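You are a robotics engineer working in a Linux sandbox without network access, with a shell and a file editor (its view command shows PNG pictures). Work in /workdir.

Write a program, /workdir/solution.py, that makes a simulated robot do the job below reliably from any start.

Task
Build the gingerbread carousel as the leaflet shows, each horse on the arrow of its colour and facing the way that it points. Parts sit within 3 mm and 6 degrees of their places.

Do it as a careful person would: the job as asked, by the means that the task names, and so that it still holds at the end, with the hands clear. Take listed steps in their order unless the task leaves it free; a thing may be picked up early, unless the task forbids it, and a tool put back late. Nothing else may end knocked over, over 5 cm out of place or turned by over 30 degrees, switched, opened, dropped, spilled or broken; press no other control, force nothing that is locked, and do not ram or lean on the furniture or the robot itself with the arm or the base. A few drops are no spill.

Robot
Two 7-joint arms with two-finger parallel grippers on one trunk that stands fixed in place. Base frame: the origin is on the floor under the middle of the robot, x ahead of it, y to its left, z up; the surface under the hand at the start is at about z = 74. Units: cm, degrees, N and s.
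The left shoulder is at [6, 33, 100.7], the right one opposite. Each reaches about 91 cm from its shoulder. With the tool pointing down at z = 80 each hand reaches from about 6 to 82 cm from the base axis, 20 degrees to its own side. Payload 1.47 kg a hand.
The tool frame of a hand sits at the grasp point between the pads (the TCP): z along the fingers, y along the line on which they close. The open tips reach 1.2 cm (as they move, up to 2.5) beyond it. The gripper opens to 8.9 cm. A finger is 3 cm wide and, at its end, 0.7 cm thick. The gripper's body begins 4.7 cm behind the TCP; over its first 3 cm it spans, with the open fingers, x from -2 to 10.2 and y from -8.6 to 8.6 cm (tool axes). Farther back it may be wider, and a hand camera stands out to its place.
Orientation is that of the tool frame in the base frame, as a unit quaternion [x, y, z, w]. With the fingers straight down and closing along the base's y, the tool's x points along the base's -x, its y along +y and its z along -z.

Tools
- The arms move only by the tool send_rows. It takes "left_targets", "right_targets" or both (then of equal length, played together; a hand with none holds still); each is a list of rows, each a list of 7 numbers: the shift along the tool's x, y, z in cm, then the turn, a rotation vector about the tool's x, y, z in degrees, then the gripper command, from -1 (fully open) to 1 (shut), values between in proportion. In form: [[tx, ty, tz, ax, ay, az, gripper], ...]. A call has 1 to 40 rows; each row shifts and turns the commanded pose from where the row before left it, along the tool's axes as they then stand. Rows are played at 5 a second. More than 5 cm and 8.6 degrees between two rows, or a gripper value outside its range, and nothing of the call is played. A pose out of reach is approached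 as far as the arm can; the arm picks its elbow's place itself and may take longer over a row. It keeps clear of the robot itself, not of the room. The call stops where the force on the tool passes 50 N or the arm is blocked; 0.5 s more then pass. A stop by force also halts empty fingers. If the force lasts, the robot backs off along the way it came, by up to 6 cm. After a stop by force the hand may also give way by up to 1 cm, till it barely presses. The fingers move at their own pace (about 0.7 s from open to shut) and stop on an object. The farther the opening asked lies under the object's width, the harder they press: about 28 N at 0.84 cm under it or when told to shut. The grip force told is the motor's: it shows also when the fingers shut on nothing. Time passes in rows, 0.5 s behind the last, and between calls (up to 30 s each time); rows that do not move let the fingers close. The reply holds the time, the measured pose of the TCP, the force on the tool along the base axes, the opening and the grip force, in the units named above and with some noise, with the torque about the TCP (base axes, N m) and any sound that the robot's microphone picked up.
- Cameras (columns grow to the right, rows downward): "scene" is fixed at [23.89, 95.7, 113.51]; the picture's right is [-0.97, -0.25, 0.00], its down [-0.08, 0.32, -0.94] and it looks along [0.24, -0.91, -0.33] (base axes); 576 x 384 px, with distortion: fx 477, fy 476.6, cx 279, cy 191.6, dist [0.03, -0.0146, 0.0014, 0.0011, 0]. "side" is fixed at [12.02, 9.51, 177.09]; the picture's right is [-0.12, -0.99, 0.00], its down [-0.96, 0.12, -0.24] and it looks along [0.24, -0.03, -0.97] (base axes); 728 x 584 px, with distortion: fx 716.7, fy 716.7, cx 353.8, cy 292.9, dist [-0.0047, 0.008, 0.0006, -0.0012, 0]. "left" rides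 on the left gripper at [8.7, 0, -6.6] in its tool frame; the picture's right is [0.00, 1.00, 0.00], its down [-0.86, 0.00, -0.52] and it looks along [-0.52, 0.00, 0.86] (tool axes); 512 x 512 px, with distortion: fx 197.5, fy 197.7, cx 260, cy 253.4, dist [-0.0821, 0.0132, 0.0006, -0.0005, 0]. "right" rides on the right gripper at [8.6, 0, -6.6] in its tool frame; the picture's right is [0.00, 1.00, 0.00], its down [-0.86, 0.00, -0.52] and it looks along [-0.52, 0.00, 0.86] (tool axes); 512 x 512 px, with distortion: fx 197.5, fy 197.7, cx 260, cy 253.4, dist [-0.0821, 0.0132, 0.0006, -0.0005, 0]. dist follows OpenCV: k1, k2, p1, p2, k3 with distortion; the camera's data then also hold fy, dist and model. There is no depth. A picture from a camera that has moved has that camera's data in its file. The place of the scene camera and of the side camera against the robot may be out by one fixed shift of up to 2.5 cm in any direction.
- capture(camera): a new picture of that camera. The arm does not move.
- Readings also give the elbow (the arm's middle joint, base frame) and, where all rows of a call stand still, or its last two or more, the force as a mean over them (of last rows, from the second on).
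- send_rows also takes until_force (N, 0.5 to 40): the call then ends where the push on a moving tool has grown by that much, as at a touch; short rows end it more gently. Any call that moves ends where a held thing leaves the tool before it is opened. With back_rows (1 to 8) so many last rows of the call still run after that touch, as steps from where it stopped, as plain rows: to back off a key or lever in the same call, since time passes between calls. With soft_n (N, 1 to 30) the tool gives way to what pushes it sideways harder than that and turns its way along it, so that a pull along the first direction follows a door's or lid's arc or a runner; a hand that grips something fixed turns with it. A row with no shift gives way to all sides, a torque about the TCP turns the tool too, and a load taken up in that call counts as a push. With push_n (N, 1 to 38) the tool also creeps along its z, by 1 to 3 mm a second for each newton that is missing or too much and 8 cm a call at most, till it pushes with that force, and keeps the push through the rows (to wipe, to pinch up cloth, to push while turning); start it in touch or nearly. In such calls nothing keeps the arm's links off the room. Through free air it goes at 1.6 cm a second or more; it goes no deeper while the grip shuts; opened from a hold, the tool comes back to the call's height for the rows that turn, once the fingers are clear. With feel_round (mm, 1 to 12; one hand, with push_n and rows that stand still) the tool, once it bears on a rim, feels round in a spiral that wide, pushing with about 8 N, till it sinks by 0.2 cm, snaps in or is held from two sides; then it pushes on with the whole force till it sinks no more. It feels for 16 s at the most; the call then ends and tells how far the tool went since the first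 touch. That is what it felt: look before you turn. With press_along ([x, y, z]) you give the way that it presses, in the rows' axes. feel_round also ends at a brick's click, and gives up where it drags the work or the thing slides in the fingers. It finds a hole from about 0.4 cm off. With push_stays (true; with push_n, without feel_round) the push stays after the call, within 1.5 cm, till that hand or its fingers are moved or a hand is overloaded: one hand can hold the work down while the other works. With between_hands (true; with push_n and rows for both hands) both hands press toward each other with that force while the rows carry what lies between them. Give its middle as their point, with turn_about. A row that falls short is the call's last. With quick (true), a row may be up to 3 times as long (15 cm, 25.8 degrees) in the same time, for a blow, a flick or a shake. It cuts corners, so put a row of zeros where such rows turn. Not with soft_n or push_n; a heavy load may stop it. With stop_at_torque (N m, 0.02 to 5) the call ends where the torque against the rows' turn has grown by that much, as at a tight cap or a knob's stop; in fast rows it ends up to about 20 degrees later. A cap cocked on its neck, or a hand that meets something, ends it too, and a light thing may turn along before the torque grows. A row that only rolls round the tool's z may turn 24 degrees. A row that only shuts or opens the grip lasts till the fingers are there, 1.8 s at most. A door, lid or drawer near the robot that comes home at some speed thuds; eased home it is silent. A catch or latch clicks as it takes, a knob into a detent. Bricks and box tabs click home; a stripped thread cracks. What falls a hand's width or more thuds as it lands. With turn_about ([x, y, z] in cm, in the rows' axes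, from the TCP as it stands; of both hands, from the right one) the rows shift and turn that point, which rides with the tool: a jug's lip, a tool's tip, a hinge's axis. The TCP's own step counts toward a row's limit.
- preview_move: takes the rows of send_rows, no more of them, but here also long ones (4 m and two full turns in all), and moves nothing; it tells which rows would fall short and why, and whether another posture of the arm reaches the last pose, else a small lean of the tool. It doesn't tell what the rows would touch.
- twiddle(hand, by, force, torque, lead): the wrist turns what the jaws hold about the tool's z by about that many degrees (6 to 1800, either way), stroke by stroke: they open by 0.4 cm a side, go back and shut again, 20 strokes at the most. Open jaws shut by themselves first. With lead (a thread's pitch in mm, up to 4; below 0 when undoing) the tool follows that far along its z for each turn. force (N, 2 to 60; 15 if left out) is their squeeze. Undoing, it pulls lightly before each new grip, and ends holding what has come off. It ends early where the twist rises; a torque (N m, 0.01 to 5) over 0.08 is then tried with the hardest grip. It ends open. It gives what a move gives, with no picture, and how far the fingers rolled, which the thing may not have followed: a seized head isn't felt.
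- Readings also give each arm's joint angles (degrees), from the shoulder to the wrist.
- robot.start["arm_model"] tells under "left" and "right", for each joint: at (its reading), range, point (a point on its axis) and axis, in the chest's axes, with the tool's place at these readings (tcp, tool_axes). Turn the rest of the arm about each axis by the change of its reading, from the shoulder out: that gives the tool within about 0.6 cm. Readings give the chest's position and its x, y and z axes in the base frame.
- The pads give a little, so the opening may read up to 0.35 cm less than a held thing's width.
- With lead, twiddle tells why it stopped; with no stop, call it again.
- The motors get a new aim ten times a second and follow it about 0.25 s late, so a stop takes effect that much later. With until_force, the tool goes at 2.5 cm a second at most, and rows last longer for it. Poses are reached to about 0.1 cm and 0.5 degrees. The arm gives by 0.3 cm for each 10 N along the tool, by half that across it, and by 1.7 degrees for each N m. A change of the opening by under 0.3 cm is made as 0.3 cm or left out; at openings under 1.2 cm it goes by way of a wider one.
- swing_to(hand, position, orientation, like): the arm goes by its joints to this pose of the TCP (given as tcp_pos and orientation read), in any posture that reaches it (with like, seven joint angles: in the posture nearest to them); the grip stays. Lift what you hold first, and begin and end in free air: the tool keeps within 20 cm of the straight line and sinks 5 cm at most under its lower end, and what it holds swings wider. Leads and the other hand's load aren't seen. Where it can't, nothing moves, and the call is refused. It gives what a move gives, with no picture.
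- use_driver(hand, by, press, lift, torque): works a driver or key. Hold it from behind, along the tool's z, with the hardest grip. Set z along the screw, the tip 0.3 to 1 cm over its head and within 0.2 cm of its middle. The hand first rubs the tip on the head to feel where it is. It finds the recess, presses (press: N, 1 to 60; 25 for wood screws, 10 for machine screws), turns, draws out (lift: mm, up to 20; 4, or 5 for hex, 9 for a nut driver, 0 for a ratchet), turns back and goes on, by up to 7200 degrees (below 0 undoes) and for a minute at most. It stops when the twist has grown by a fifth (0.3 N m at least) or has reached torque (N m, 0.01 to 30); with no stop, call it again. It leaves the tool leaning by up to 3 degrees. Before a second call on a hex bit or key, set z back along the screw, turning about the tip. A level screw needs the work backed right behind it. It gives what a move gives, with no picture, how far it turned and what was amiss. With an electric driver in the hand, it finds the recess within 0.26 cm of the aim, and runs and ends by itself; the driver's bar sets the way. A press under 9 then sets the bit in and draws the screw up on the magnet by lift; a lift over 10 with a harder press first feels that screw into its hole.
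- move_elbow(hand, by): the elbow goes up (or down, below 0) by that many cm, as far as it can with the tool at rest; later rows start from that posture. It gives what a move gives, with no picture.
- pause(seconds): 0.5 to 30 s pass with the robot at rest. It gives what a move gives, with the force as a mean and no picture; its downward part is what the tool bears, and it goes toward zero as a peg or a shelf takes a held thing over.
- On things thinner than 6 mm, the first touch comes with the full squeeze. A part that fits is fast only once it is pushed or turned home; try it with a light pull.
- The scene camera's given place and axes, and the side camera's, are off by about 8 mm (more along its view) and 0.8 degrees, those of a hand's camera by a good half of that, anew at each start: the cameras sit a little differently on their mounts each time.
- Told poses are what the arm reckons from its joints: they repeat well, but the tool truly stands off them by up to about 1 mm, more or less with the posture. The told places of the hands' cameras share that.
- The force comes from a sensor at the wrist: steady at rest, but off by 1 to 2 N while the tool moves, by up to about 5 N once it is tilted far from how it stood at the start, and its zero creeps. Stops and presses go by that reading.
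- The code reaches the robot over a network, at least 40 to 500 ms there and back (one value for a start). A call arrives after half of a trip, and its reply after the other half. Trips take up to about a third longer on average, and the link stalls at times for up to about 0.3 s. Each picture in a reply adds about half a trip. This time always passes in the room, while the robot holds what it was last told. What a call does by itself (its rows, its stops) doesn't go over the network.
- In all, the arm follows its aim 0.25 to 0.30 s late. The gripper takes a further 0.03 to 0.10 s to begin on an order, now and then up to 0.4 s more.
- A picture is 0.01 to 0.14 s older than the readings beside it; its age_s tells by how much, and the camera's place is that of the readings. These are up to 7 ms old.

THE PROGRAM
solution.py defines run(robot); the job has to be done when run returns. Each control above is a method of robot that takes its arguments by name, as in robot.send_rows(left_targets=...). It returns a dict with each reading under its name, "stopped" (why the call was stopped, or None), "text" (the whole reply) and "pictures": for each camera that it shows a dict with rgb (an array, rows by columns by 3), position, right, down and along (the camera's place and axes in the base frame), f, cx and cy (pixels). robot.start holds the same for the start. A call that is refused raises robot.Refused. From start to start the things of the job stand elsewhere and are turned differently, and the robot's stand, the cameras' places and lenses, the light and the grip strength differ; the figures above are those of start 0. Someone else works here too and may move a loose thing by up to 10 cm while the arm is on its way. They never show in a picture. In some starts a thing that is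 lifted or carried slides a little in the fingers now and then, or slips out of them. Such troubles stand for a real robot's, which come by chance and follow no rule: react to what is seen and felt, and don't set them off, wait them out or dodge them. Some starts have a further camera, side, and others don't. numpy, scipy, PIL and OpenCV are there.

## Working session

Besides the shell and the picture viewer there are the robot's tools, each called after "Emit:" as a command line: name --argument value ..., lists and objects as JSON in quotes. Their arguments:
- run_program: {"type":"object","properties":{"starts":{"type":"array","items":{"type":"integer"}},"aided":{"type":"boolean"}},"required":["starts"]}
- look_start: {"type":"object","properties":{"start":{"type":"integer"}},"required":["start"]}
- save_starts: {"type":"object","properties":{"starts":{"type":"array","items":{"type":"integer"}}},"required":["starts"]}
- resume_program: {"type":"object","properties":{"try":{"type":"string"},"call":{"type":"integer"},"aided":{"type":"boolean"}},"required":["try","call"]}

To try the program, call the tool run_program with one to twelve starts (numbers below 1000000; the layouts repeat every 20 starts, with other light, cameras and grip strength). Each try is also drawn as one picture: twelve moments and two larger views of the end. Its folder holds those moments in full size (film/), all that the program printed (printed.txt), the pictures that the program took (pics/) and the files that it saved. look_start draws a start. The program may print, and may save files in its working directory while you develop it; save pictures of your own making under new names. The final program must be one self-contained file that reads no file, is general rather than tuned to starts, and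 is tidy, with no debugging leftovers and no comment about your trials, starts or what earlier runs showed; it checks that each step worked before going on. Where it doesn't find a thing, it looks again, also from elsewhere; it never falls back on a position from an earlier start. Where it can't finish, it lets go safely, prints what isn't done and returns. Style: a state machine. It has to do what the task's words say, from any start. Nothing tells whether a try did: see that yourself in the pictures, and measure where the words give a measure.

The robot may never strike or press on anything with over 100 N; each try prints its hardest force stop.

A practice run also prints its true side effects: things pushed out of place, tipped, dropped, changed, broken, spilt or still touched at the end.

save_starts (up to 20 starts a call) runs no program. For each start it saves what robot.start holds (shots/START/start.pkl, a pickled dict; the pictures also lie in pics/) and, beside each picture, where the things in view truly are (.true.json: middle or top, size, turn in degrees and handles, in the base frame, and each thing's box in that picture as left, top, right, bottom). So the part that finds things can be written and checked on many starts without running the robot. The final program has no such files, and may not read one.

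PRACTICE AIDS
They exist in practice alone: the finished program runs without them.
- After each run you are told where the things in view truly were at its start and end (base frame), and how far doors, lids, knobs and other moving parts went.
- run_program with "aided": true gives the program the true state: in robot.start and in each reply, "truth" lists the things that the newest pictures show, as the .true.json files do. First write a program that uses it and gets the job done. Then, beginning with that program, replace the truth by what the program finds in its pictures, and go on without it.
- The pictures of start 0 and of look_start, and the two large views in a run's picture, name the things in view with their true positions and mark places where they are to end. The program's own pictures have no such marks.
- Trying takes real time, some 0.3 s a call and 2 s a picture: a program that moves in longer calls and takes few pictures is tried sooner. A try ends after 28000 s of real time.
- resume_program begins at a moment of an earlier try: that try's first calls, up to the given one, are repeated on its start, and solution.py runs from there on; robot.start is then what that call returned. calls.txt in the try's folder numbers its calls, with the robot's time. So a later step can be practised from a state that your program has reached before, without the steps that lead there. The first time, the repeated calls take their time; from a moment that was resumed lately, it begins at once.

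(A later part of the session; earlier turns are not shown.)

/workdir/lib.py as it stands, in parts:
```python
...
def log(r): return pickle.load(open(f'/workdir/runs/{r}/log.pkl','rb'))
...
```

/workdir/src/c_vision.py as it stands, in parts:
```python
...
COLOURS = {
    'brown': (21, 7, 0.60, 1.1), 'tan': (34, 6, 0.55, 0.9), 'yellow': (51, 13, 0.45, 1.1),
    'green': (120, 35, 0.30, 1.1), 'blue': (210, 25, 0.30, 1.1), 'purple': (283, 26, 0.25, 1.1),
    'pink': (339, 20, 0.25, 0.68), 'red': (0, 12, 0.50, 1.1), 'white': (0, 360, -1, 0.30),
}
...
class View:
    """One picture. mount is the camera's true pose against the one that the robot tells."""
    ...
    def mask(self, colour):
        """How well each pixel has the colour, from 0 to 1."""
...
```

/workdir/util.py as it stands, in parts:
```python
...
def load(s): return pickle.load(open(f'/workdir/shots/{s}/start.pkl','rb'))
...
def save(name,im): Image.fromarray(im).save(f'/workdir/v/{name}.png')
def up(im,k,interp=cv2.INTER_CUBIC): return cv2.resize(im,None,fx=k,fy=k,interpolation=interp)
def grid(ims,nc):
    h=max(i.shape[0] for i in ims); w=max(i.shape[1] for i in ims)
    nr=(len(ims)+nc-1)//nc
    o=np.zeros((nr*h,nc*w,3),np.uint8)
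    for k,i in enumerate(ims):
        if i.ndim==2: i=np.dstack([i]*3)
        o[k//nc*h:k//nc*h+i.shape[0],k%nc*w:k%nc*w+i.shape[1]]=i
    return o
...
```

```bash
cd /workdir; cat src/d_motion.py; cat src/e_job.py
```

```text
# ------------------------------------------------------------------------------------ motion

def joint_chain(model, angles):
    """The elbow's place and the tool's pose, in the chest's frame, at these joint angles."""
    axes = unit(np.array(model['axis'], float))
    turns = Rotation.from_rotvec(axes * (np.asarray(angles) - model['at'])[:, None], degrees=True).as_matrix()
    R, shift, joints = np.eye(3), np.zeros(3), []
    for point, joint_turn in zip(np.array(model['point'], float), turns):
        joints.append(R @ point + shift)
        shift, R = shift + R @ (point - joint_turn @ point), R @ joint_turn
    return joints[3], R @ model['tcp'] + shift, R @ np.array(model['tool_axes']).T


class Arm:
    """One arm with its gripper and camera. readings is shared by both arms."""

    def __init__(self, robot, side, readings):
        self.robot, self.side, self.readings = robot, side, readings
        self.sign = 1 if side == 'left' else -1
        self.model = robot.start['arm_model'][side]
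        self.chest = np.array(readings['chest position'], float)
        self.shoulder = pose(self.chest + self.model['point'][1])
        self.mount, self.offset = np.eye(4), np.zeros(3)
        self.aim = self.tool
        self.asked = FULL_OPENING

    @property
    def tool(self):
        return pose(self.readings[self.side + '_tcp_pos'] + self.offset, Rotation.from_quat(self.readings[self.side + '_orientation']))

    @property
    def opening(self):
        return self.readings[self.side + '_opening']

    @property
    def squeeze(self):
        return self.readings[self.side + '_grip_force']

    @property
    def force(self):
        return np.array(self.readings[self.side + '_force'])

    def heading(self, T):
        offset = T[:2, 3] - self.shoulder[:2, 3]
        return np.degrees(np.arctan2(offset[1], offset[0]))

    def note(self, reply):
        """Keeps a reply's readings. True if its move ran to the end."""
        self.readings.update(reply)
        miss = unstep(inverse(self.aim) @ self.tool)
        if reply['stopped'] or np.linalg.norm(miss[:3]) > 0.6 or np.linalg.norm(miss[3:]) > 2.5:
            self.aim = self.tool
            return False
        return True

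    def posture(self, goal):
        """Joint angles for the pose, with the elbow up and no farther out than the shoulder."""
        heading = self.heading(goal)
        usual = np.array([-self.sign * heading, 0, 0, 115, 0, 65, -self.sign * np.clip(wrap(heading - yaw_of(goal)), -165, 165)])
        low, high = np.array(self.model['range'], float).T + [[3], [-3]]
        low[0], high[0] = -85, 85

        def errors(angles):
            elbow, place, axes = joint_chain(self.model, angles)
            twist = Rotation.from_matrix(goal[:3, :3].T @ axes).as_rotvec()
            outward = max(0, self.sign * (elbow[1] - self.model['point'][1][1]) + 3) if self.side == 'right' else 0
            return np.r_[place + self.chest - goal[:3, 3], 30 * twist, 0.002 * (angles - usual)[[0, 2]], 0.15 * outward]

        return least_squares(errors, np.clip(usual, low + 1, high - 1), bounds=(low, high)).x

    def swing(self, goal):
        """Goes by the joints through free air."""
        reply = self.robot.swing_to(hand=self.side, position=(goal[:3, 3] - self.offset).tolist(), like=self.posture(goal).tolist(),
                                    orientation=Rotation.from_matrix(goal[:3, :3]).as_quat().tolist())
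        self.aim = goal
        return self.note(reply)

    def move(self, *legs, **guards):
        """Goes along straight lines; each leg is a (pose, cm per row) pair. True if nothing stopped it."""
        rows = []
        for goal, pace in legs:
            start = self.aim
            shift, twist = goal[:3, 3] - start[:3, 3], unstep(inverse(start) @ goal)[3:]
            count = int(np.ceil(max(np.linalg.norm(shift) / pace, np.linalg.norm(twist) / 8, 1)))
            for k in range(count):
                axes = (start @ step(np.r_[0, 0, 0, twist * k / count]))[:3, :3]
                rows.append([*(axes.T @ shift / count), *(twist / count), 1 - 2 * self.asked / FULL_OPENING])
            self.aim = goal
        for first in range(0, len(rows), 40):
            reply = self.robot.send_rows(**{self.side + '_targets': np.array(rows[first:first + 40]).tolist()}, **guards)
            if reply['stopped']:
                break
        return self.note(reply)

    def grip(self, opening):
        self.asked = min(opening, FULL_OPENING)
        return self.move((self.aim, 1))

    def look(self):
        view = View(self.robot.capture(camera=self.side)['pictures'][self.side], self.mount, self.offset)
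        view.others, view.open_rows = [(hand_model(self.opening), self.tool)], 0.6 * len(view.rgb)
        return view

    def lower(self, goal, pace, force):
        """Goes to goal under a force guard. True if it got there, False if it was stopped twice at one height."""
        height = None
        while not self.move((goal, pace), until_force=force):
            if self.tool[2, 3] < goal[2, 3] + 0.12:
                break
            if height is not None and height - self.tool[2, 3] < 0.15:
                return False
            height = self.tool[2, 3]
        return True


FULL_OPENING = 8.9


# ----------------------------------------------------------------------------------- the job

BASE_HEIGHT = 78.4      # first guess at the base's top; the calibration measures it
BOARD = -3.0            # the board's top, from the base's top


class Kind:
    """What is known of one kind of part. Heights count from its origin, which is at its bottom."""

    def __init__(self, name, model, marks, waits, racked, hold, openings, sinks, symmetry=0):
        self.name, self.model, self.marks = name, model, marks
        self.waits = waits              # height of its origin at the start, from the base's top
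        self.racked = racked            # how deep it stands in its rack
        self.hold = hold                # height of the TCP in the grip
        self.clear, self.width, self.pinch = openings   # on the way down, on the part, and as asked for the grip
        self.sinks = sinks              # how far it goes down from the first touch of its seat
        self.symmetry = symmetry        # the turn that leaves it the same; 0 if it is round
        self.points = np.vstack([piece.points for piece in model])
        self.height = self.points[:, 2].max()
        self.radius = np.hypot(*self.points[:, :2].T).max()
        self.flat = symmetry >= 180


def horse_kind(colour):
    return Kind(colour + ' horse', horse_model(colour), [(colour, 4.2, 0, 0.8), (colour, 4.6, 0.8, 0.3)],
                -2.4, 1.0, 5.5, (2.0, 0.89, 0.70), 1.6, 360)


KINDS = {
    'column': Kind('column', COLUMN, [('tan', z, 0.8, 0.7) for z in (1, 3, 5, 7, 9)], BOARD, 0, 8.8, (5.0, 3.6, 3.45), 1.6),
    'stick': Kind('stick', STICK, [('red', z, 0, 0.4) for z in np.arange(2.2, 11.5, 0.6)], -1.6, 1.6, 10.0, (2.2, 1.0, 0.74), 1.6),
    'roof': Kind('roof', ROOF, [('brown', 0.8, 4.5, 0.8), ('brown', 0.8, 7, 0.8), ('white', 0, 11.5, 0.8)],
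                 BOARD, 0, 3.45, (5.4, 4.0, 3.5), 2.0, 72),
    'gumdrop': Kind('gumdrop', GUMDROP, [('green', 0.8, 0.4, 0.9), ('green', 1.6, 0, 0.9)], BOARD, 0, 2.85, (3.5, 2.23, 2.08), 1.2),
    'cone': Kind('cone', CONE, [('tan', 1, 1.6, 0.9), ('tan', 3, 0.8, 0.9), ('tan', 5, 0, 0.9)], BOARD, 0, 2.75, (6.5, 5.21, 5.08), 1.6),
    'star': Kind('star', STAR, [('yellow', 3.6, 0, 0.9), ('yellow', 3.9, 0.5, 0.6)], -1.6, 1.7, 5.5, (2.0, 0.8, 0.63), 1.6, 180),
}
BASE_MARKS = [(colour, 0, 6.4, 0.05) for colour in ARROW_COLOURS] + [('brown', 0, 3.4, 0.8)]


class Part:
    """One part. seat is its place in the base's frame; pose is where it was last seen (None: unknown)."""

    def __init__(self, kind, seat):
        self.kind, self.seat, self.pose, self.placed, self.tries = kind, seat, None, False, 0

    def shapes(self):
        """The part and, while it waits there, the top of its rack, as (model, pose) pairs."""
        if self.placed or not self.kind.racked:
            return [(self.kind.model, self.pose)]
        return [(self.kind.model, self.pose), ([Solid(None, disc(2.2, -0.5, self.kind.racked, sides=8))], self.pose)]


def hand_clearance(tool, opening, points):
    """The least gap between points and the room that the hand sweeps as it comes down to this pose."""
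    tip, half = finger_reach(opening), opening / 2
    blocks = [(-1.55, 1.55, half + 0.75, tip), (-1, 1, half + 1.5, tip - 0.8), (-1.4, 1.4, half + 3.3, tip - 4.2),
              (-1.4, 1.4, 5.8 + 0.32 * opening, tip - 5.3), (-3, 3.5, 5.9, -4.7), (-6, 6, 6, -7.3), (3, 10.6, 2.6, -5.8)]
    x, y, z = apply(inverse(tool), points).T
    return min(np.max([back - x, x - front, abs(y) - side, z - low], axis=0).min(initial=9) for back, front, side, low in blocks)


class Job:
    """The state machine: each state is a method that returns the next one."""

    def __init__(self, robot):
        self.robot, readings = robot, dict(robot.start)
        self.arms = [Arm(robot, 'right', readings), Arm(robot, 'left', readings)]
        self.arm = self.part = self.grasp = self.base = None
        self.parts, self.parked = [], set()

    def run(self):
        state = self.find_base
        while state:
            state = state()

    # ---- what is where

    def shapes(self, but=None):
        """Everything of known place but one part, as (model, pose) pairs."""
        shapes = [(self.base_model[:1], self.base)]
        for part in self.parts:
            if part.pose is not None:
                shapes += part.shapes()[1 if part is but else 0:]
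        return shapes

    def obstacles(self, but=None):
        return np.vstack([apply(self.base, disc(10.8, BOARD, -2.5) + disc(9.5, -1, 0))]
                         + [apply(part.pose, part.kind.points) for part in self.parts if part.pose is not None and part is not but])

    def free_height(self):
        """The TCP's height from which an empty hand may swing anywhere."""
        return max(self.obstacles()[:, 2].max(), self.base[2, 3] + 10) + 7.5

    def park(self, arm):
        if arm not in self.parked:
            self.rise(arm)
            y = arm.sign * max(28 if arm.side == 'right' else 45, arm.sign * self.base[1, 3] + 42)
            arm.swing(pointing_down((35, y, self.base[2, 3] + 30), 0))
            self.parked.add(arm)

    def use(self, arm):
        """Gives the room over the table to one arm."""
        self.park(self.arms[1 - self.arms.index(arm)])
        self.parked.discard(arm)
        self.arm = arm

    def rise(self, arm):
        if arm.aim[2, 3] < self.free_height() - 0.5:
            arm.move((raised(arm.aim, self.free_height() - arm.aim[2, 3]), 3))

    def travel(self, goal):
        """Takes the empty hand to goal's place and turn, at a height clear of everything."""
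        self.rise(self.arm)
        return self.arm.swing(raised(goal, max(0, self.free_height() - goal[2, 3])))

    def base_in(self, views, place):
        """The base's pose near a place, with the first hole after the green arrow on its x axis, and its arrows' colours."""
        plain = base_model([None] * 5)
        found = [best_pose([view], plain, upright(place), level_changes(2.1, 0.3, np.arange(-36, 36, 3)), margin=2) + (view,) for view in views]
        T, score, view = max(found, key=lambda entry: entry[1])
        heads = np.array([view.project(apply(T @ slot, box((1.9, 2.2), (-0.4, 0.4), [0]))) for slot in SLOTS])
        match = np.array([sample(view.mask(colour), heads).mean(1) for colour in ARROW_COLOURS])
        colours = [ARROW_COLOURS[k] for k in match.argmax(0)]
        if len(set(colours)) < 5 or match.max(0).min() < 0.3:
            return None
        first = (colours.index('green') + 1) % 5
        return T @ turn('z', 72 * first), colours[first:] + colours[:first]

    def recognise(self, views, kind, place):
        """The best pose and score of a part of this kind near a place."""
        best = None, -1
        for yaw in np.arange(0, kind.symmetry or 1, 15 if kind.flat else 6):
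            guess = Part(kind, None)
            guess.pose = upright(place, yaw)
            found = best_pose(views, kind.model, guess.pose, level_changes(0.9, 0.3), guess.shapes()[1:], margin=2)
            best = max(best, found, key=lambda entry: entry[1])
        return best

    def refine(self, views, part, reach=0.6):
        """Measures a standing part near where it was seen. None if it isn't there."""
        kind, others = part.kind, self.shapes(but=part)
        T, _ = best_pose(views, kind.model, part.pose, level_changes(reach, 0.15, span(6, 3) if kind.symmetry else [0]), others)
        fit = Fit(views, kind.model, T, (0.3, 0.3, 0.02, 0, 0, 3 if kind.symmetry else 0), others)
        return fit.pose if fit.support > 0.4 else None

    def spot(self, views):
        """Gives every part of unknown place the best place at which the views show one of its kind."""
        for kind in dict.fromkeys(part.kind for part in self.parts if part.pose is None):
            found = []
            for place in likely_places(views, kind.marks, self.base[2, 3] + kind.waits, max(2.2, kind.radius)):
                taken = [(self.base, 10.5)] + [(p.pose, 9 if p.kind is KINDS['roof'] else 1) for p in self.parts if p.pose is not None]
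                if all(apart(pose(place), T) > radius + 0.8 for T, radius in taken):
                    near = sorted((view for view in views if view.shows(view.project(place), 25)),
                                  key=lambda view: np.linalg.norm(view.eye - place))[:3]
                    if near:
                        found.append(self.recognise(near, kind, place))
            found = sorted((entry for entry in found if entry[1] > 0.1), key=lambda entry: -entry[1])
            wanted = [part for part in self.parts if part.kind is kind and part.pose is None]
            for part, (T, _) in zip(wanted, sorted(found[:len(wanted)], key=lambda entry: apart(entry[0], self.base))):
                part.pose = T

    # ---- getting ready

    def find_base(self):
        views = [View(picture) for picture in self.robot.start['pictures'].values()]
        for place in likely_places(views, BASE_MARKS, BASE_HEIGHT, 8)[:3]:
            found = self.base_in(views, place)
            if found:
                self.base, colours = found
                self.base_model = base_model(colours)
                self.list_parts(colours)
                return self.calibrate_cameras
        return self.give_up

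    def list_parts(self, colours):
        """The parts in the leaflet's order."""
        seats = [(horse_kind(colour), raised(slot, -1.6)) for colour, slot in zip(colours, SLOTS)]
        seats += [(KINDS['column'], pose((0, 0, -1.6)))] + [(KINDS['stick'], raised(HOLES[k], -1.6)) for k in (1, 2, 0, 3, 4)]
        seats += [(KINDS['roof'], pose((0, 0, 8.0)))] + [(KINDS['gumdrop'], raised(hole, 8.8)) for hole in HOLES]
        seats += [(KINDS['cone'], pose((0, 0, 8.8))), (KINDS['star'], upright((0, 0, 12.94), 90))]
        self.parts = [Part(kind, seat) for kind, seat in seats]

    def calibrate_cameras(self):
        """Each hand camera sees the base from six sides, which shows how it sits on its mount."""
        overview = []
        for arm in self.arms:
            self.use(arm)
            inward = unit((arm.shoulder[:3, 3] - self.base[:3, 3]) * [1, 1, 0])
            fits = []
            for yaw, pitch, roll, back, height in ((120, 0, 0, 6, 26.6), (50, 0, 25, 6, 26.6), (0, -12, 0, 12, 29.6),
                                                   (-50, 0, -25, 6, 26.6), (-110, 0, 0, 8, 25.6), (-160, 25, 0, 0, 26.6)):
                tool = pointing_down((0, 0, 0), arm.heading(self.base) + arm.sign * yaw, pitch, -arm.sign * roll)
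                sight = apply(tool, (-0.25, 0, 0.97))
                self.travel(shifted(tool, self.base[:3, 3] + sight * height / sight[2] - apply(tool, CAMERA) + back * inward))
                view = arm.look()
                T, _ = best_pose([view], self.base_model, self.base, level_changes(3, 0.25, span(3, 3)), margin=2)
                fit = Fit([view], self.base_model, T, (1, 1, 1, 2, 2, 2), reaches=(4, 3, 2, 1.5))
                if fit.support > 0.6:
                    fits.append((view, fit))
            arm.mount, base, misfit = calibrate(fits, self.base)
            if arm is self.arms[0]:
                self.base = base
            arm.offset = self.base[:3, 3] - base[:3, 3]
            arm.aim = shifted(arm.aim, arm.offset)
            overview += self.overview(0)
        self.spot(overview)
        return self.choose

    def overview(self, turn_of_hand):
        """Two pictures of the working arm's side of the table."""
        views = []
        for ahead, aside in ((-13, 18), (-1, 30)):
            self.travel(pointing_down(self.base[:3, 3] + (ahead, self.arm.sign * aside, 24), turn_of_hand))
            views.append(self.arm.look())
        return views

    # ---- one part

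    def choose(self):
        """Takes the next part, the arm for it, and the hand's turn at both ends."""
        self.part = part = next((part for part in self.parts if not part.placed), None)
        if part is None:
            return self.finish
        if part.pose is None:
            return self.search
        part.tries += 1
        if part.tries > 5:
            return self.give_up
        kind, seat, points = part.kind, self.base @ part.seat, self.obstacles(but=part)

        def cost(arm, T, yaw):
            tool = pointing_down(T[:3, 3] + (0, 0, kind.hold), yaw)
            twist, reach = abs(wrap(yaw - arm.heading(T))), apart(T, arm.shoulder)
            return (20 * max(0, 1.0 - hand_clearance(tool, kind.clear, points)) + twist / 300 + max(0, twist - 150) / 4
                    + max(0, reach - 62) / 3 + max(0, 24 - reach) / 3 + reach / 100)

        plans = []
        for arm in self.arms:
            picks = yaw_of(part.pose) + np.arange(0, 360, 180 if kind.flat else 72 if kind.symmetry else 15)
            pick_costs = [cost(arm, part.pose, yaw) for yaw in picks]
            if kind.symmetry:
                plans += [(price + cost(arm, seat, yaw + turned), arm, yaw, yaw + turned) for price, yaw in zip(pick_costs, picks)
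                          for turned in yaw_of(seat) - yaw_of(part.pose) + np.arange(0, 360, kind.symmetry)]
            else:
                plans += [(min(pick_costs) + cost(arm, seat, yaw), arm, picks[np.argmin(pick_costs)], yaw) for yaw in picks]
        _, arm, self.pick_yaw, self.place_yaw = min(plans, key=lambda plan: plan[0] + 0.3 * (plan[1] is not self.arm))
        self.use(arm)
        return self.inspect_posts if kind is KINDS['roof'] else self.approach

    def search(self):
        """Looks for the part from several places."""
        for turn_of_hand in (0, 90, -90):
            for arm in sorted(self.arms, key=lambda arm: arm is not self.arm):
                self.use(arm)
                self.spot(self.overview(turn_of_hand))
                if self.part.pose is not None:
                    return self.choose
        return self.give_up

    def inspect_posts(self):
        """The roof hides its seat, so the arm that will carry it measures the base and the sticks first."""
        views = []
        for aside in (-7, 7):
            self.travel(pointing_down(self.base[:3, 3] + (0, 0, 20), self.place_yaw) @ pose((-8.7, aside, 0)))
            views.append(self.arm.look())
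        self.base = self.fit_base(views).pose
        for part in self.parts:
            if part.placed and part.kind is KINDS['stick']:
                part.pose = Fit(views, STICK, self.base @ part.seat, (0.04, 0.04, 0.03, 2, 2, 0), self.shapes(but=part)).pose
        return self.approach

    def fit_base(self, views):
        return Fit(views, self.base_model, self.base, (0.3, 0.3, 0.04, 0, 0, 0.5), self.shapes()[1:])

    def approach(self):
        """Measures the part from above and once more from just over it."""
        arm, part, kind = self.arm, self.part, self.part.kind
        self.travel(pointing_down(part.pose[:3, 3], self.pick_yaw))
        arm.asked = kind.clear
        for height in (kind.height + 3.8, None):
            seen = self.refine([arm.look()], part)
            if seen is None:
                part.pose = None
                return self.choose
            self.pick_yaw += wrap(yaw_of(seen) - yaw_of(part.pose))
            self.place_yaw = self.place_yaw
            part.pose = seen
            if height:
                arm.move((pointing_down(seen[:3, 3] + (0, 0, height), self.pick_yaw), 2.5))
        return self.take

    def take(self):
        arm, part, kind = self.arm, self.part, self.part.kind
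        goal = pointing_down(part.pose[:3, 3] + (0, 0, kind.hold), self.pick_yaw)
        arm.move((raised(goal, kind.height + 3.1 - kind.hold), 0.5))
        if not arm.lower(goal, 0.5, 4):
            self.rise(arm)
            return self.choose
        arm.grip(kind.pinch)
        if not self.holds():
            arm.grip(kind.clear)
            self.rise(arm)
            return self.choose
        self.grasp = inverse(arm.tool) @ part.pose
        self.grasp[1, 3] = 0
        part.pose = None
        return self.carry

    def holds(self):
        kind = self.part.kind
        return self.arm.squeeze > 0.8 and kind.pinch - 0.1 < self.arm.opening < kind.width + 0.25

    def carry(self):
        """Lifts the part and takes it over its seat, just clear of what stands on the way."""
        arm, kind = self.arm, self.part.kind
        start, goal = arm.aim, pointing_down((0, 0, 0), self.place_yaw)
        entry = raised(self.base @ self.part.seat, kind.sinks)
        goal = shifted(goal, entry[:3, 3] - (goal @ self.grasp)[:3, 3])
        points, way = self.obstacles(), goal[:2, 3] - start[:2, 3]
        along = np.clip((points[:, :2] - start[:2, 3]) @ way / (way @ way), 0, 1)
        aside = np.linalg.norm(points[:, :2] - start[:2, 3] - along[:, None] * way, axis=1)
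        height = max(points[aside < kind.radius + 3.5, 2].max(initial=0) + kind.hold + 1.5, points[aside < 13, 2].max(initial=0) - 2,
                     goal[2, 3] + 3, start[2, 3] + kind.racked + 2)
        first, last = (arm.heading(T) + wrap(yaw_of(T) - arm.heading(T)) for T in (start, goal))
        stations = [pointing_down((*(start[:2, 3] + share * way), height), first + share * (last - first)) for share in (0, 0.5, 1)]
        arm.move((raised(start, kind.racked + 0.4), 0.5), *[(station, 2.5) for station in stations])
        if not self.holds():
            return self.lost
        arm.lower(raised(goal, 3), 0.5, 3)
        self.probes = 0
        return self.line_up

    def seat_in(self, view):
        """Where the part's origin is to end, as this view shows it."""
        part, kind = self.part, self.part.kind
        held = [(kind.model, self.arm.tool @ self.grasp)]
        if kind is KINDS['roof']:
            return self.base @ part.seat
        if part.seat[2, 3] < 0:
            view.others += held
            self.base = self.fit_base([view]).pose
            return self.base @ part.seat
        name = {'gumdrop': 'stick', 'cone': 'roof', 'star': 'cone'}[kind.name]
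        host = min((other for other in self.parts if other.kind.name == name), key=lambda other: apart(other.seat, part.seat))
        slack = (0.03, 0.03, 0.02, 1.5, 1.5, 0) if name == 'stick' else (0.2, 0.2, 0.03, 0, 0, 0.5 * (name == 'roof'))
        host.pose = Fit([view], host.kind.model, host.pose, slack, self.shapes(but=host) + held).pose
        top = apply(host.pose, (0, 0, host.kind.height))
        return upright((*top[:2], (self.base @ part.seat)[2, 3]), yaw_of(self.base @ part.seat))

    def line_up(self):
        """Measures the held part and its seat in one picture and works out the tool's pose at the first touch."""
        arm, kind = self.arm, self.part.kind
        view, tool = arm.look(), arm.tool
        pads = tool @ pose((0, 0, 1.2))
        slack = (0.08, 0.05, 0.03, 0.4, 0.6, 0.6 if kind.symmetry else 0)
        fit = Fit([view], kind.model, tool @ self.grasp, slack, pivot=pads)
        self.grasp = inverse(tool) @ fit.pose
        self.seat = seat = self.seat_in(view)
        held = fit.pose
        turned = (yaw_of(seat) - yaw_of(held) + kind.symmetry / 2) % kind.symmetry - kind.symmetry / 2 if kind.symmetry else 0
        change = upright(seat[:3, 3] + (0, 0, kind.sinks), turned) @ pose(-held[:3, 3])
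        self.entry = change @ arm.aim
        return self.insert

    def miss(self):
        """Where the held part's origin is, from the middle of its seat's mouth."""
        return (self.arm.tool @ self.grasp)[:3, 3] - self.seat[:3, 3] - (0, 0, self.part.kind.sinks)

    def insert(self):
        """Lowers the part into its seat; where it lands on the rim, it tries the places around."""
        arm, kind = self.arm, self.part.kind
        ring = [(0, 0)] + [(radius * np.cos(a), radius * np.sin(a)) for radius, count in ((0.13, 6), (0.26, 12))
                           for a in np.arange(count) * 2 * np.pi / count]
        arm.move((raised(self.entry, 1.6), 0.6), (raised(self.entry, 0.9), 0.35))
        for offset in ring:
            goal = shifted(arm.aim, np.r_[offset, 0] - self.miss())
            arm.move((raised(goal, 0.5), 0.2), (raised(goal, -kind.sinks - 0.1), 0.15), until_force=2.5)
            depth = -self.miss()[2]
            if depth > 0.45 * kind.sinks:
                if depth < kind.sinks - 0.2:
                    arm.move((raised(goal, -kind.sinks - 0.1), 0.15), until_force=4)
                return self.release
            arm.move((raised(arm.aim, depth + 0.9), 0.35))
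        return self.give_up

    def release(self):
        arm, part = self.arm, self.part
        arm.grip(part.kind.clear)
        arm.move((raised(arm.aim, part.kind.height - part.kind.hold + 4), 1.2))
        part.pose, part.placed = self.seat, True
        return self.check

    def check(self):
        part = self.part
        fit = Fit([self.arm.look()], part.kind.model, part.pose, (0.06, 0.06, 0.2, 1.5, 1.5, 2 if part.kind.symmetry else 0), self.shapes(but=part))
        return self.choose

    def lost(self):
        self.arm.grip(self.part.kind.clear)
        return self.choose

    def finish(self):
        for arm in self.arms:
            self.park(arm)

    def give_up(self):
        print('Not done:', ', '.join(part.kind.name for part in self.parts if not part.placed))


CAMERA = (8.7, 0, -6.6)


def run(robot):
    Job(robot).run()
```

```bash
cd /workdir; cat lib.py dev.py devrun.py t.py; ls runs shots shots/0 shots/0/pics
```

```text
import glob,pickle,sys,time
for _f in sorted(glob.glob('/workdir/src/*.py')): exec(compile(open(_f).read(),_f,'exec'))
from util import save,up,grid,load,truth
np.set_printoptions(precision=3,suppress=True,linewidth=200)
def log(r): return pickle.load(open(f'/workdir/runs/{r}/log.pkl','rb'))
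def show(fit,k=4,i=0,pad=14,size=None):
    c=fit.contours[i]; uv=c.view.project(apply(fit.pose,c.points))
    if not len(uv): return np.zeros((10,10,3),np.uint8)
    lo=np.maximum(uv.min(0)-pad,0).astype(int); hi=(uv.max(0)+pad).astype(int)
    if size: k=size/(hi-lo).max()
    im=up(c.view.rgb[lo[1]:hi[1],lo[0]:hi[0]].astype(np.uint8),k)
    e=c.errors(fit.pose)
    for p,w,ee in zip(uv,c.weight,e):
        q=((p-lo+.5)*k-.5)
        cv2.circle(im,(int(round(q[0])),int(round(q[1]))),1,(0,255,0) if w>.2 and abs(ee)<.7 else (0,0,255) if w<=.2 else (255,0,255),-1)
    return im
def flat(view,T,w,h,res):
    u=(np.arange(int(w/res))-int(w/res)//2)*res; v=(np.arange(int(h/res))-int(h/res)//2)*res
    P=apply(T,np.stack(np.broadcast_arrays(u[None,:],-v[:,None],0*u[None,:]),-1))
    uv=view.project(P).astype(np.float32)
    return cv2.remap(view.rgb,uv[...,0],uv[...,1],cv2.INTER_CUBIC).clip(0,255).astype(np.uint8)
import pickle, time
np.set_printoptions(precision=3,suppress=True,linewidth=220)
class Logged:
    def __init__(s,r): s.r=r; s.start=r.start; s.Refused=r.Refused; s.log=[]; s.last=r.start; s.tag=''; s.n=0; s.t0=time.time(); s.lines=[]
    def __getattr__(s,name):
        def call(**kw):
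            s.n+=1
            out=getattr(s.r,name)(**kw)
            if name=='capture':
                p=dict(out['pictures'][kw['camera']]); p.update(tag=s.tag,cam=kw['camera'],n=s.n,read={k:v for k,v in s.last.items() if k not in('pictures','arm_model')}); s.log.append(p)
            elif 't' in out:
                s.last=out; h=kw.get('hand') or ('left' if 'left_targets' in kw else 'right')
                extra={k:v for k,v in kw.items() if k in('until_force','push_n','soft_n','feel_round')}
                s.lines.append(f"#{s.n} t{out['t']:.1f} [{s.tag}] {name} {h} {len(kw.get(h+'_targets',[]))} {extra or ''} {out[h+'_tcp_pos']} F{out[h+'_force']} o{out[h+'_opening']} g{out[h+'_grip_force']} {out['stopped'] or ''} {[l for l in out['text'].split(chr(10)) if 'heard' in l or 'felt' in l] or ''}")
            return out
        return call
    def say(s,*a): s.lines.append('   '+' '.join(map(str,a)))
    def dump(s):
        pickle.dump(s.log,open('log.pkl','wb')); open('trace.txt','w').write('\n'.join(s.lines)+'\n')
import traceback
def run(robot):
    r=Logged(robot); job=Job(r)
    init=Fit.__init__; bp=best_pose; fits=[]
    names={id(k.model):n for n,k in KINDS.items()}
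    def fit(s,views,model,guess,slack,*a,**k):
        init(s,views,model,guess,slack,*a,**k)
        r.say('fit',names.get(id(model),'base' if len(model)==22 else 'horse'),f'sup {s.support:.2f} n {s.count}',s.change,'at',s.pose[:3,3],f'yaw {yaw_of(s.pose):.1f}')
        if r.log: r.log[-1].setdefault('fits',[]).append(dict(name=names.get(id(model),'base' if len(model)==22 else 'horse'),pose=s.pose,guess=guess,sup=s.support,uv=s.contours[-1].view.project(apply(s.pose,s.contours[-1].points)),w=s.contours[-1].weight,e=s.contours[-1].errors(s.pose)))
    Fit.__init__=fit
    states=[]
    try:
        state=job.find_base
        while state:
            r.tag=state.__name__+(' '+job.part.kind.name if job.part else ''); t=time.process_time()
            states.append((r.n,r.tag)); nxt=state()
            extra=''
            if state.__name__=='insert': extra=f'miss {job.miss()}'
            if state.__name__=='choose' and job.part is not None and hasattr(job,'pick_yaw'): extra=f'{job.part.kind.name} {job.arm.side} {job.pick_yaw:.0f} {job.place_yaw:.0f}'
            if state.__name__ in('calibrate_cameras','search'): extra=str([(p.kind.name,None if p.pose is None else ((inverse(job.base)@p.pose)[:2,3].round(1).tolist(),round(yaw_of(p.pose)))) for p in job.parts if not p.placed])+str([(unstep(a.mount),a.offset) for a in job.arms])
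            r.lines.append(f'== {r.tag} -> {nxt and nxt.__name__} cpu {time.process_time()-t:.1f} {extra}')
            if r.log: r.log[-1].setdefault('ctx',dict(mounts={a.side:(a.mount,a.offset) for a in job.arms},base=job.base,grasp=job.grasp,parts=[(p.kind.name,p.pose,p.placed) for p in job.parts]))
            state=nxt
    except BaseException:
        r.lines.append(traceback.format_exc()); raise
    finally:
        r.dump(); print('real',round(time.time()-r.t0),'s')
from lib import *
cal=pickle.load(open('cal8.pkl','rb'))
class Fake:
    def __init__(s,st): s.start=st
for s in range(20):
    t0=time.time(); j=Job(Fake(load(s))); n=j.find_base(); t=truth(s)[0]
    print(s,n.__name__,None if j.base is None else (j.base[:3,3]-t['centre'],round(yaw_of(j.base))),round(time.time()-t0,1))
    if s in(0,1,3,19):
        t0=time.time(); j.base=cal[s,'right'][1]
        V=[View(p,cal[s,p['cam']][0],j.base[:3,3]-cal[s,p['cam']][1][:3,3]) for p in log(f'008_start{s}') if p['tag']=='over']
        for v in V: v.open_rows=307
        rec=j.recognise
        def r2(views,kind,place):
            o=rec(views,kind,place); print('    ',kind.name,(place-j.base[:3,3])[:2],round(o[1],2),round(yaw_of(o[0]))); return o
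        if s<2: j.recognise=r2
        j.spot(V); print([(p.kind.name,None if p.pose is None else ((inverse(j.base)@p.pose)[:2,3].round(1).tolist(),round(yaw_of(p.pose)))) for p in j.parts],round(time.time()-t0,1))
runs:
002_start0
003_start0
004_start0
005_start0
005_start1
006_start2
007_start3
007_start4
007_start5
008_start0
008_start1
008_start19
008_start3
009_start7

shots:
0
1
10
11
12
13
14
15
16
17
18
19
2
3
4
5
6
7
8
9

shots/0:
pics
start.pkl

shots/0/pics:
000_left.json
000_left.png
000_left.true.json
000_right.json
000_right.png
000_right.true.json
000_scene.json
000_scene.png
000_scene.true.json
000_side.json
000_side.png
000_side.true.json
```

View /workdir/start0/pics/000_side.png

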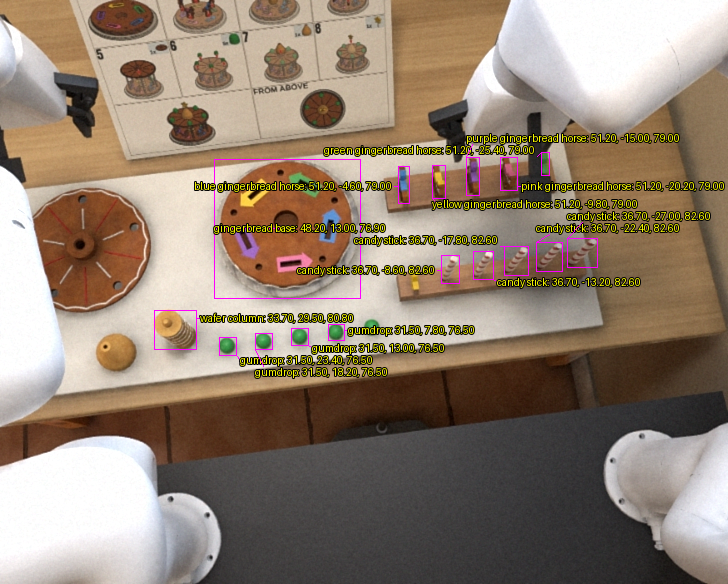

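View /workdir/start0/pics/000_scene.png

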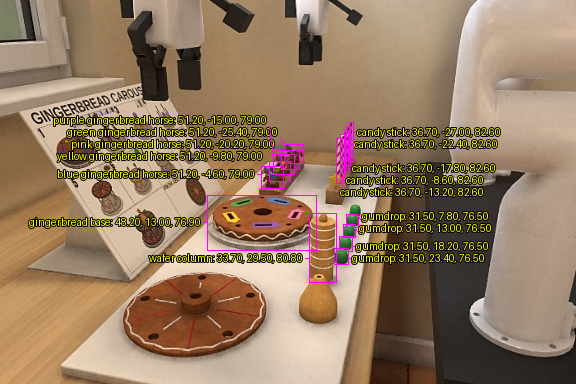

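```bash
cd /workdir; cat util.py; cat > t2.py <<'E'
from lib import *
L=log('008_start0')
ims=[p['rgb'] for p in L if p['tag']=='over']
print([(p['cam'],np.round(p['position'],1)) for p in L if p['tag']=='over'])
save(grid([up(i,1.5) for i in ims],2),'o')
E
python t2.py
```

```text
import pickle, json, numpy as np, cv2
from PIL import Image
def load(s): return pickle.load(open(f'/workdir/shots/{s}/start.pkl','rb'))
def truth(s):
    return json.load(open(f'/workdir/shots/{s}/pics/000_scene.true.json'))['things']
def save(name,im): Image.fromarray(im).save(f'/workdir/v/{name}.png')
def up(im,k,interp=cv2.INTER_CUBIC): return cv2.resize(im,None,fx=k,fy=k,interpolation=interp)
def grid(ims,nc):
    h=max(i.shape[0] for i in ims); w=max(i.shape[1] for i in ims)
    nr=(len(ims)+nc-1)//nc
    o=np.zeros((nr*h,nc*w,3),np.uint8)
    for k,i in enumerate(ims):
        if i.ndim==2: i=np.dstack([i]*3)
        o[k//nc*h:k//nc*h+i.shape[0],k%nc*w:k%nc*w+i.shape[1]]=i
    return o
def K(p): return np.array([[p['f'],0,p['cx']],[0,p['fy'],p['cy']],[0,0,1]])
def ray(p,uv):
    n=cv2.undistortPointsIter(np.array(uv,float).reshape(-1,1,2),K(p),np.array(p['dist'],float),None,None,(3,50,1e-9)).reshape(-1,2)
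    R=np.array([p['right'],p['down'],p['along']])
    d=np.c_[n,np.ones(len(n))]@R
    return d/np.linalg.norm(d,axis=1,keepdims=True)
def onz(p,uv,z):
    d=ray(p,uv); o=np.array(p['position'])
    return o+d*((z-o[2])/d[:,2:3])
def tri(obs):
    A=np.zeros((3,3));b=np.zeros(3)
    for p,uv in obs:
        d=ray(p,uv)[0]; M=np.eye(3)-np.outer(d,d); A+=M; b+=M@np.array(p['position'])
    return np.linalg.solve(A,b)
np.set_printoptions(precision=2,suppress=True,linewidth=200)
from scipy.spatial.transform import Rotation as Rot
def proj(p,P):
    R=np.array([p['right'],p['down'],p['along']]); c=(np.asarray(P,float)-p['position'])@R.T
    x=c[...,0]/c[...,2]; y=c[...,1]/c[...,2]; r=x*x+y*y; k1,k2,p1,p2,k3=p['dist']
    g=1+r*(k1+r*(k2+r*k3))
    return np.stack([p['f']*(x*g+2*p1*x*y+p2*(r+2*x*x))+p['cx'],p['fy']*(y*g+p1*(r+2*y*y)+2*p2*x*y)+p['cy']],-1)
def rect(p,o,ex,ey,w,h,res):
    u=(np.arange(int(w/res))-int(w/res)//2)*res; v=(np.arange(int(h/res))-int(h/res)//2)*res
    P=np.array(o)+u[None,:,None]*np.array(ex)-v[:,None,None]*np.array(ey)
    uv=proj(p,P).astype(np.float32)
    return cv2.remap(p['rgb'],uv[...,0],uv[...,1],cv2.INTER_CUBIC)
def ruled(im,res,step=1.0):
    im=im.copy();h,w=im.shape[:2];o=im.copy()
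    for k in range(-30,31):
        c=(0,255,255) if k%5==0 else (255,255,255)
        cv2.line(o,(int(w//2+k*step/res),0),(int(w//2+k*step/res),h),c,1);cv2.line(o,(0,int(h//2+k*step/res)),(w,int(h//2+k*step/res)),c,1)
    return cv2.addWeighted(im,.7,o,.3,0)
def fk(m,q):
    R=Rot.identity();t=np.zeros(3);pts=[]
    for a,pt,ax,qq in zip(m['at'],m['point'],m['axis'],q):
        pt=np.array(pt);pts.append(R.apply(pt)+t); r=Rot.from_rotvec(np.array(ax)/np.linalg.norm(ax)*np.radians(qq-a))
        t=t+R.apply(pt-r.apply(pt));R=R*r
    pts.append(R.apply(m['tcp'])+t)
    return np.array(pts)+[0,0,100.7]
[('right', array([ 44.9,  -9. , 109.1])), ('right', array([ 58.9, -17.1, 109.1])), ('left', array([ 44.8,  35. , 108.9])), ('left', array([ 58.8,  43. , 108.9]))]Traceback (most recent call last):
  File "/workdir/t2.py", line 5, in <module>
    save(grid([up(i,1.5) for i in ims],2),'o')
    ~~~~^^^^^^^^^^^^^^^^^^^^^^^^^^^^^^^^^^^^^^
  File "/workdir/util.py", line 6, in save
    def save(name,im): Image.fromarray(im).save(f'/workdir/v/{name}.png')
                       ~~~~~~~~~~~~~~~^^^^
    arr = obj.__array_interface__
          ^^^^^^^^^^^^^^^^^^^^^^^
AttributeError: 'str' object has no attribute '__array_interface__'
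```

```bash
cd /workdir; sed -i "s/save(grid(\[up(i,1.5) for i in ims\],2),'o')/save('o',grid([up(i,1.5) for i in ims],2))/" t2.py; python t2.py
```

```text
[('right', array([ 44.9,  -9. , 109.1])), ('right', array([ 58.9, -17.1, 109.1])), ('left', array([ 44.8,  35. , 108.9])), ('left', array([ 58.8,  43. , 108.9]))]
```

View /workdir/v/o.png

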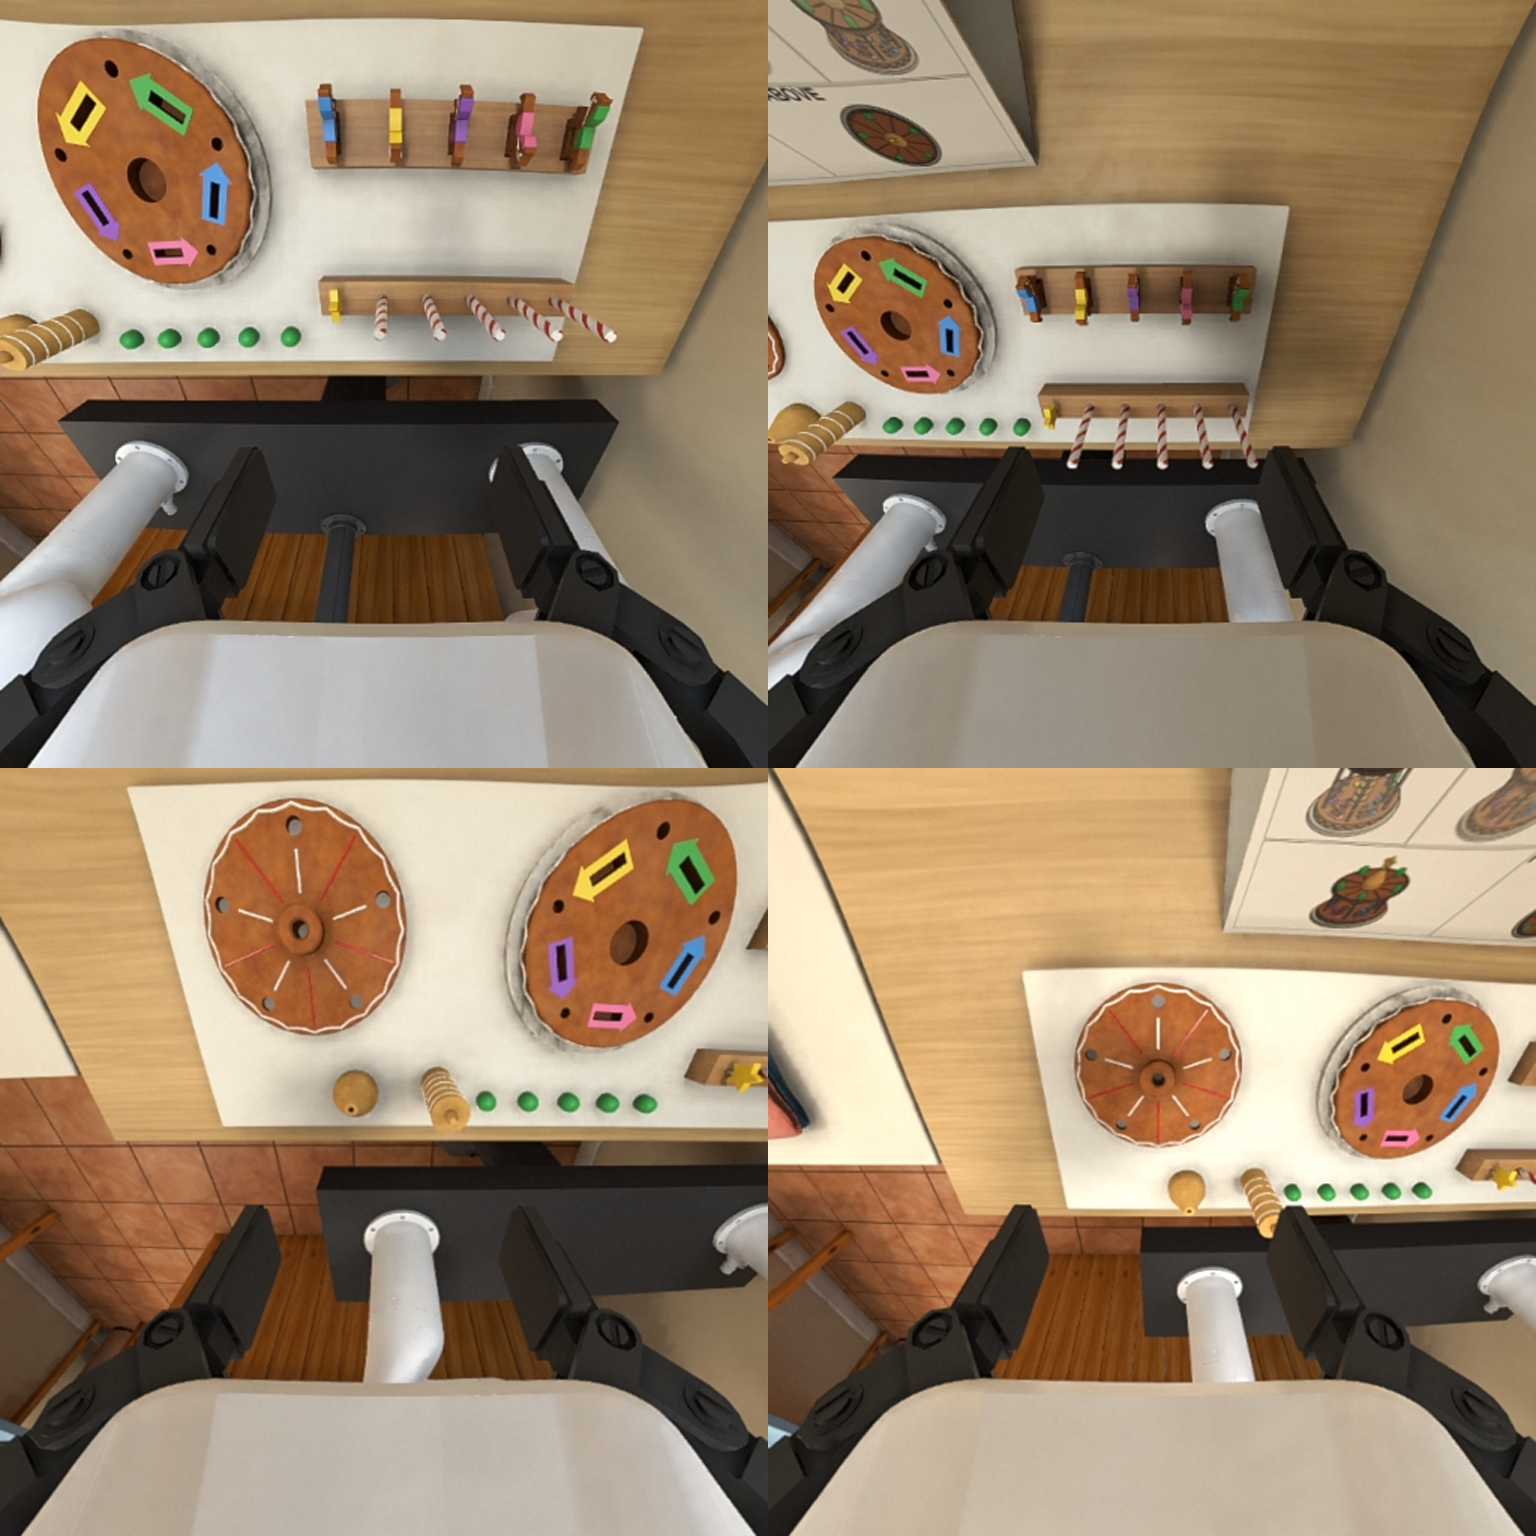

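```bash
cd /workdir; cat > t2.py <<'E'
from lib import *
cal=pickle.load(open('cal8.pkl','rb'))
ims=[]
COLOURS['cand']=(356,14,0.2,1.1)
for s in (0,1,3,19):
    L=[p for p in log(f'008_start{s}') if p['tag']=='over']
    v=View(L[1]); v2=View(L[2])
    for im in (v.rgb.astype(np.uint8),(v.mask('red')*255).astype(np.uint8),(v.mask('cand')*255).astype(np.uint8),v2.rgb.astype(np.uint8),(v2.mask('tan')*255).astype(np.uint8)):
        ims.append(im[:340,:400])
save('o',grid(ims,5))
E
python t2.py
```

```text
(no output)
```

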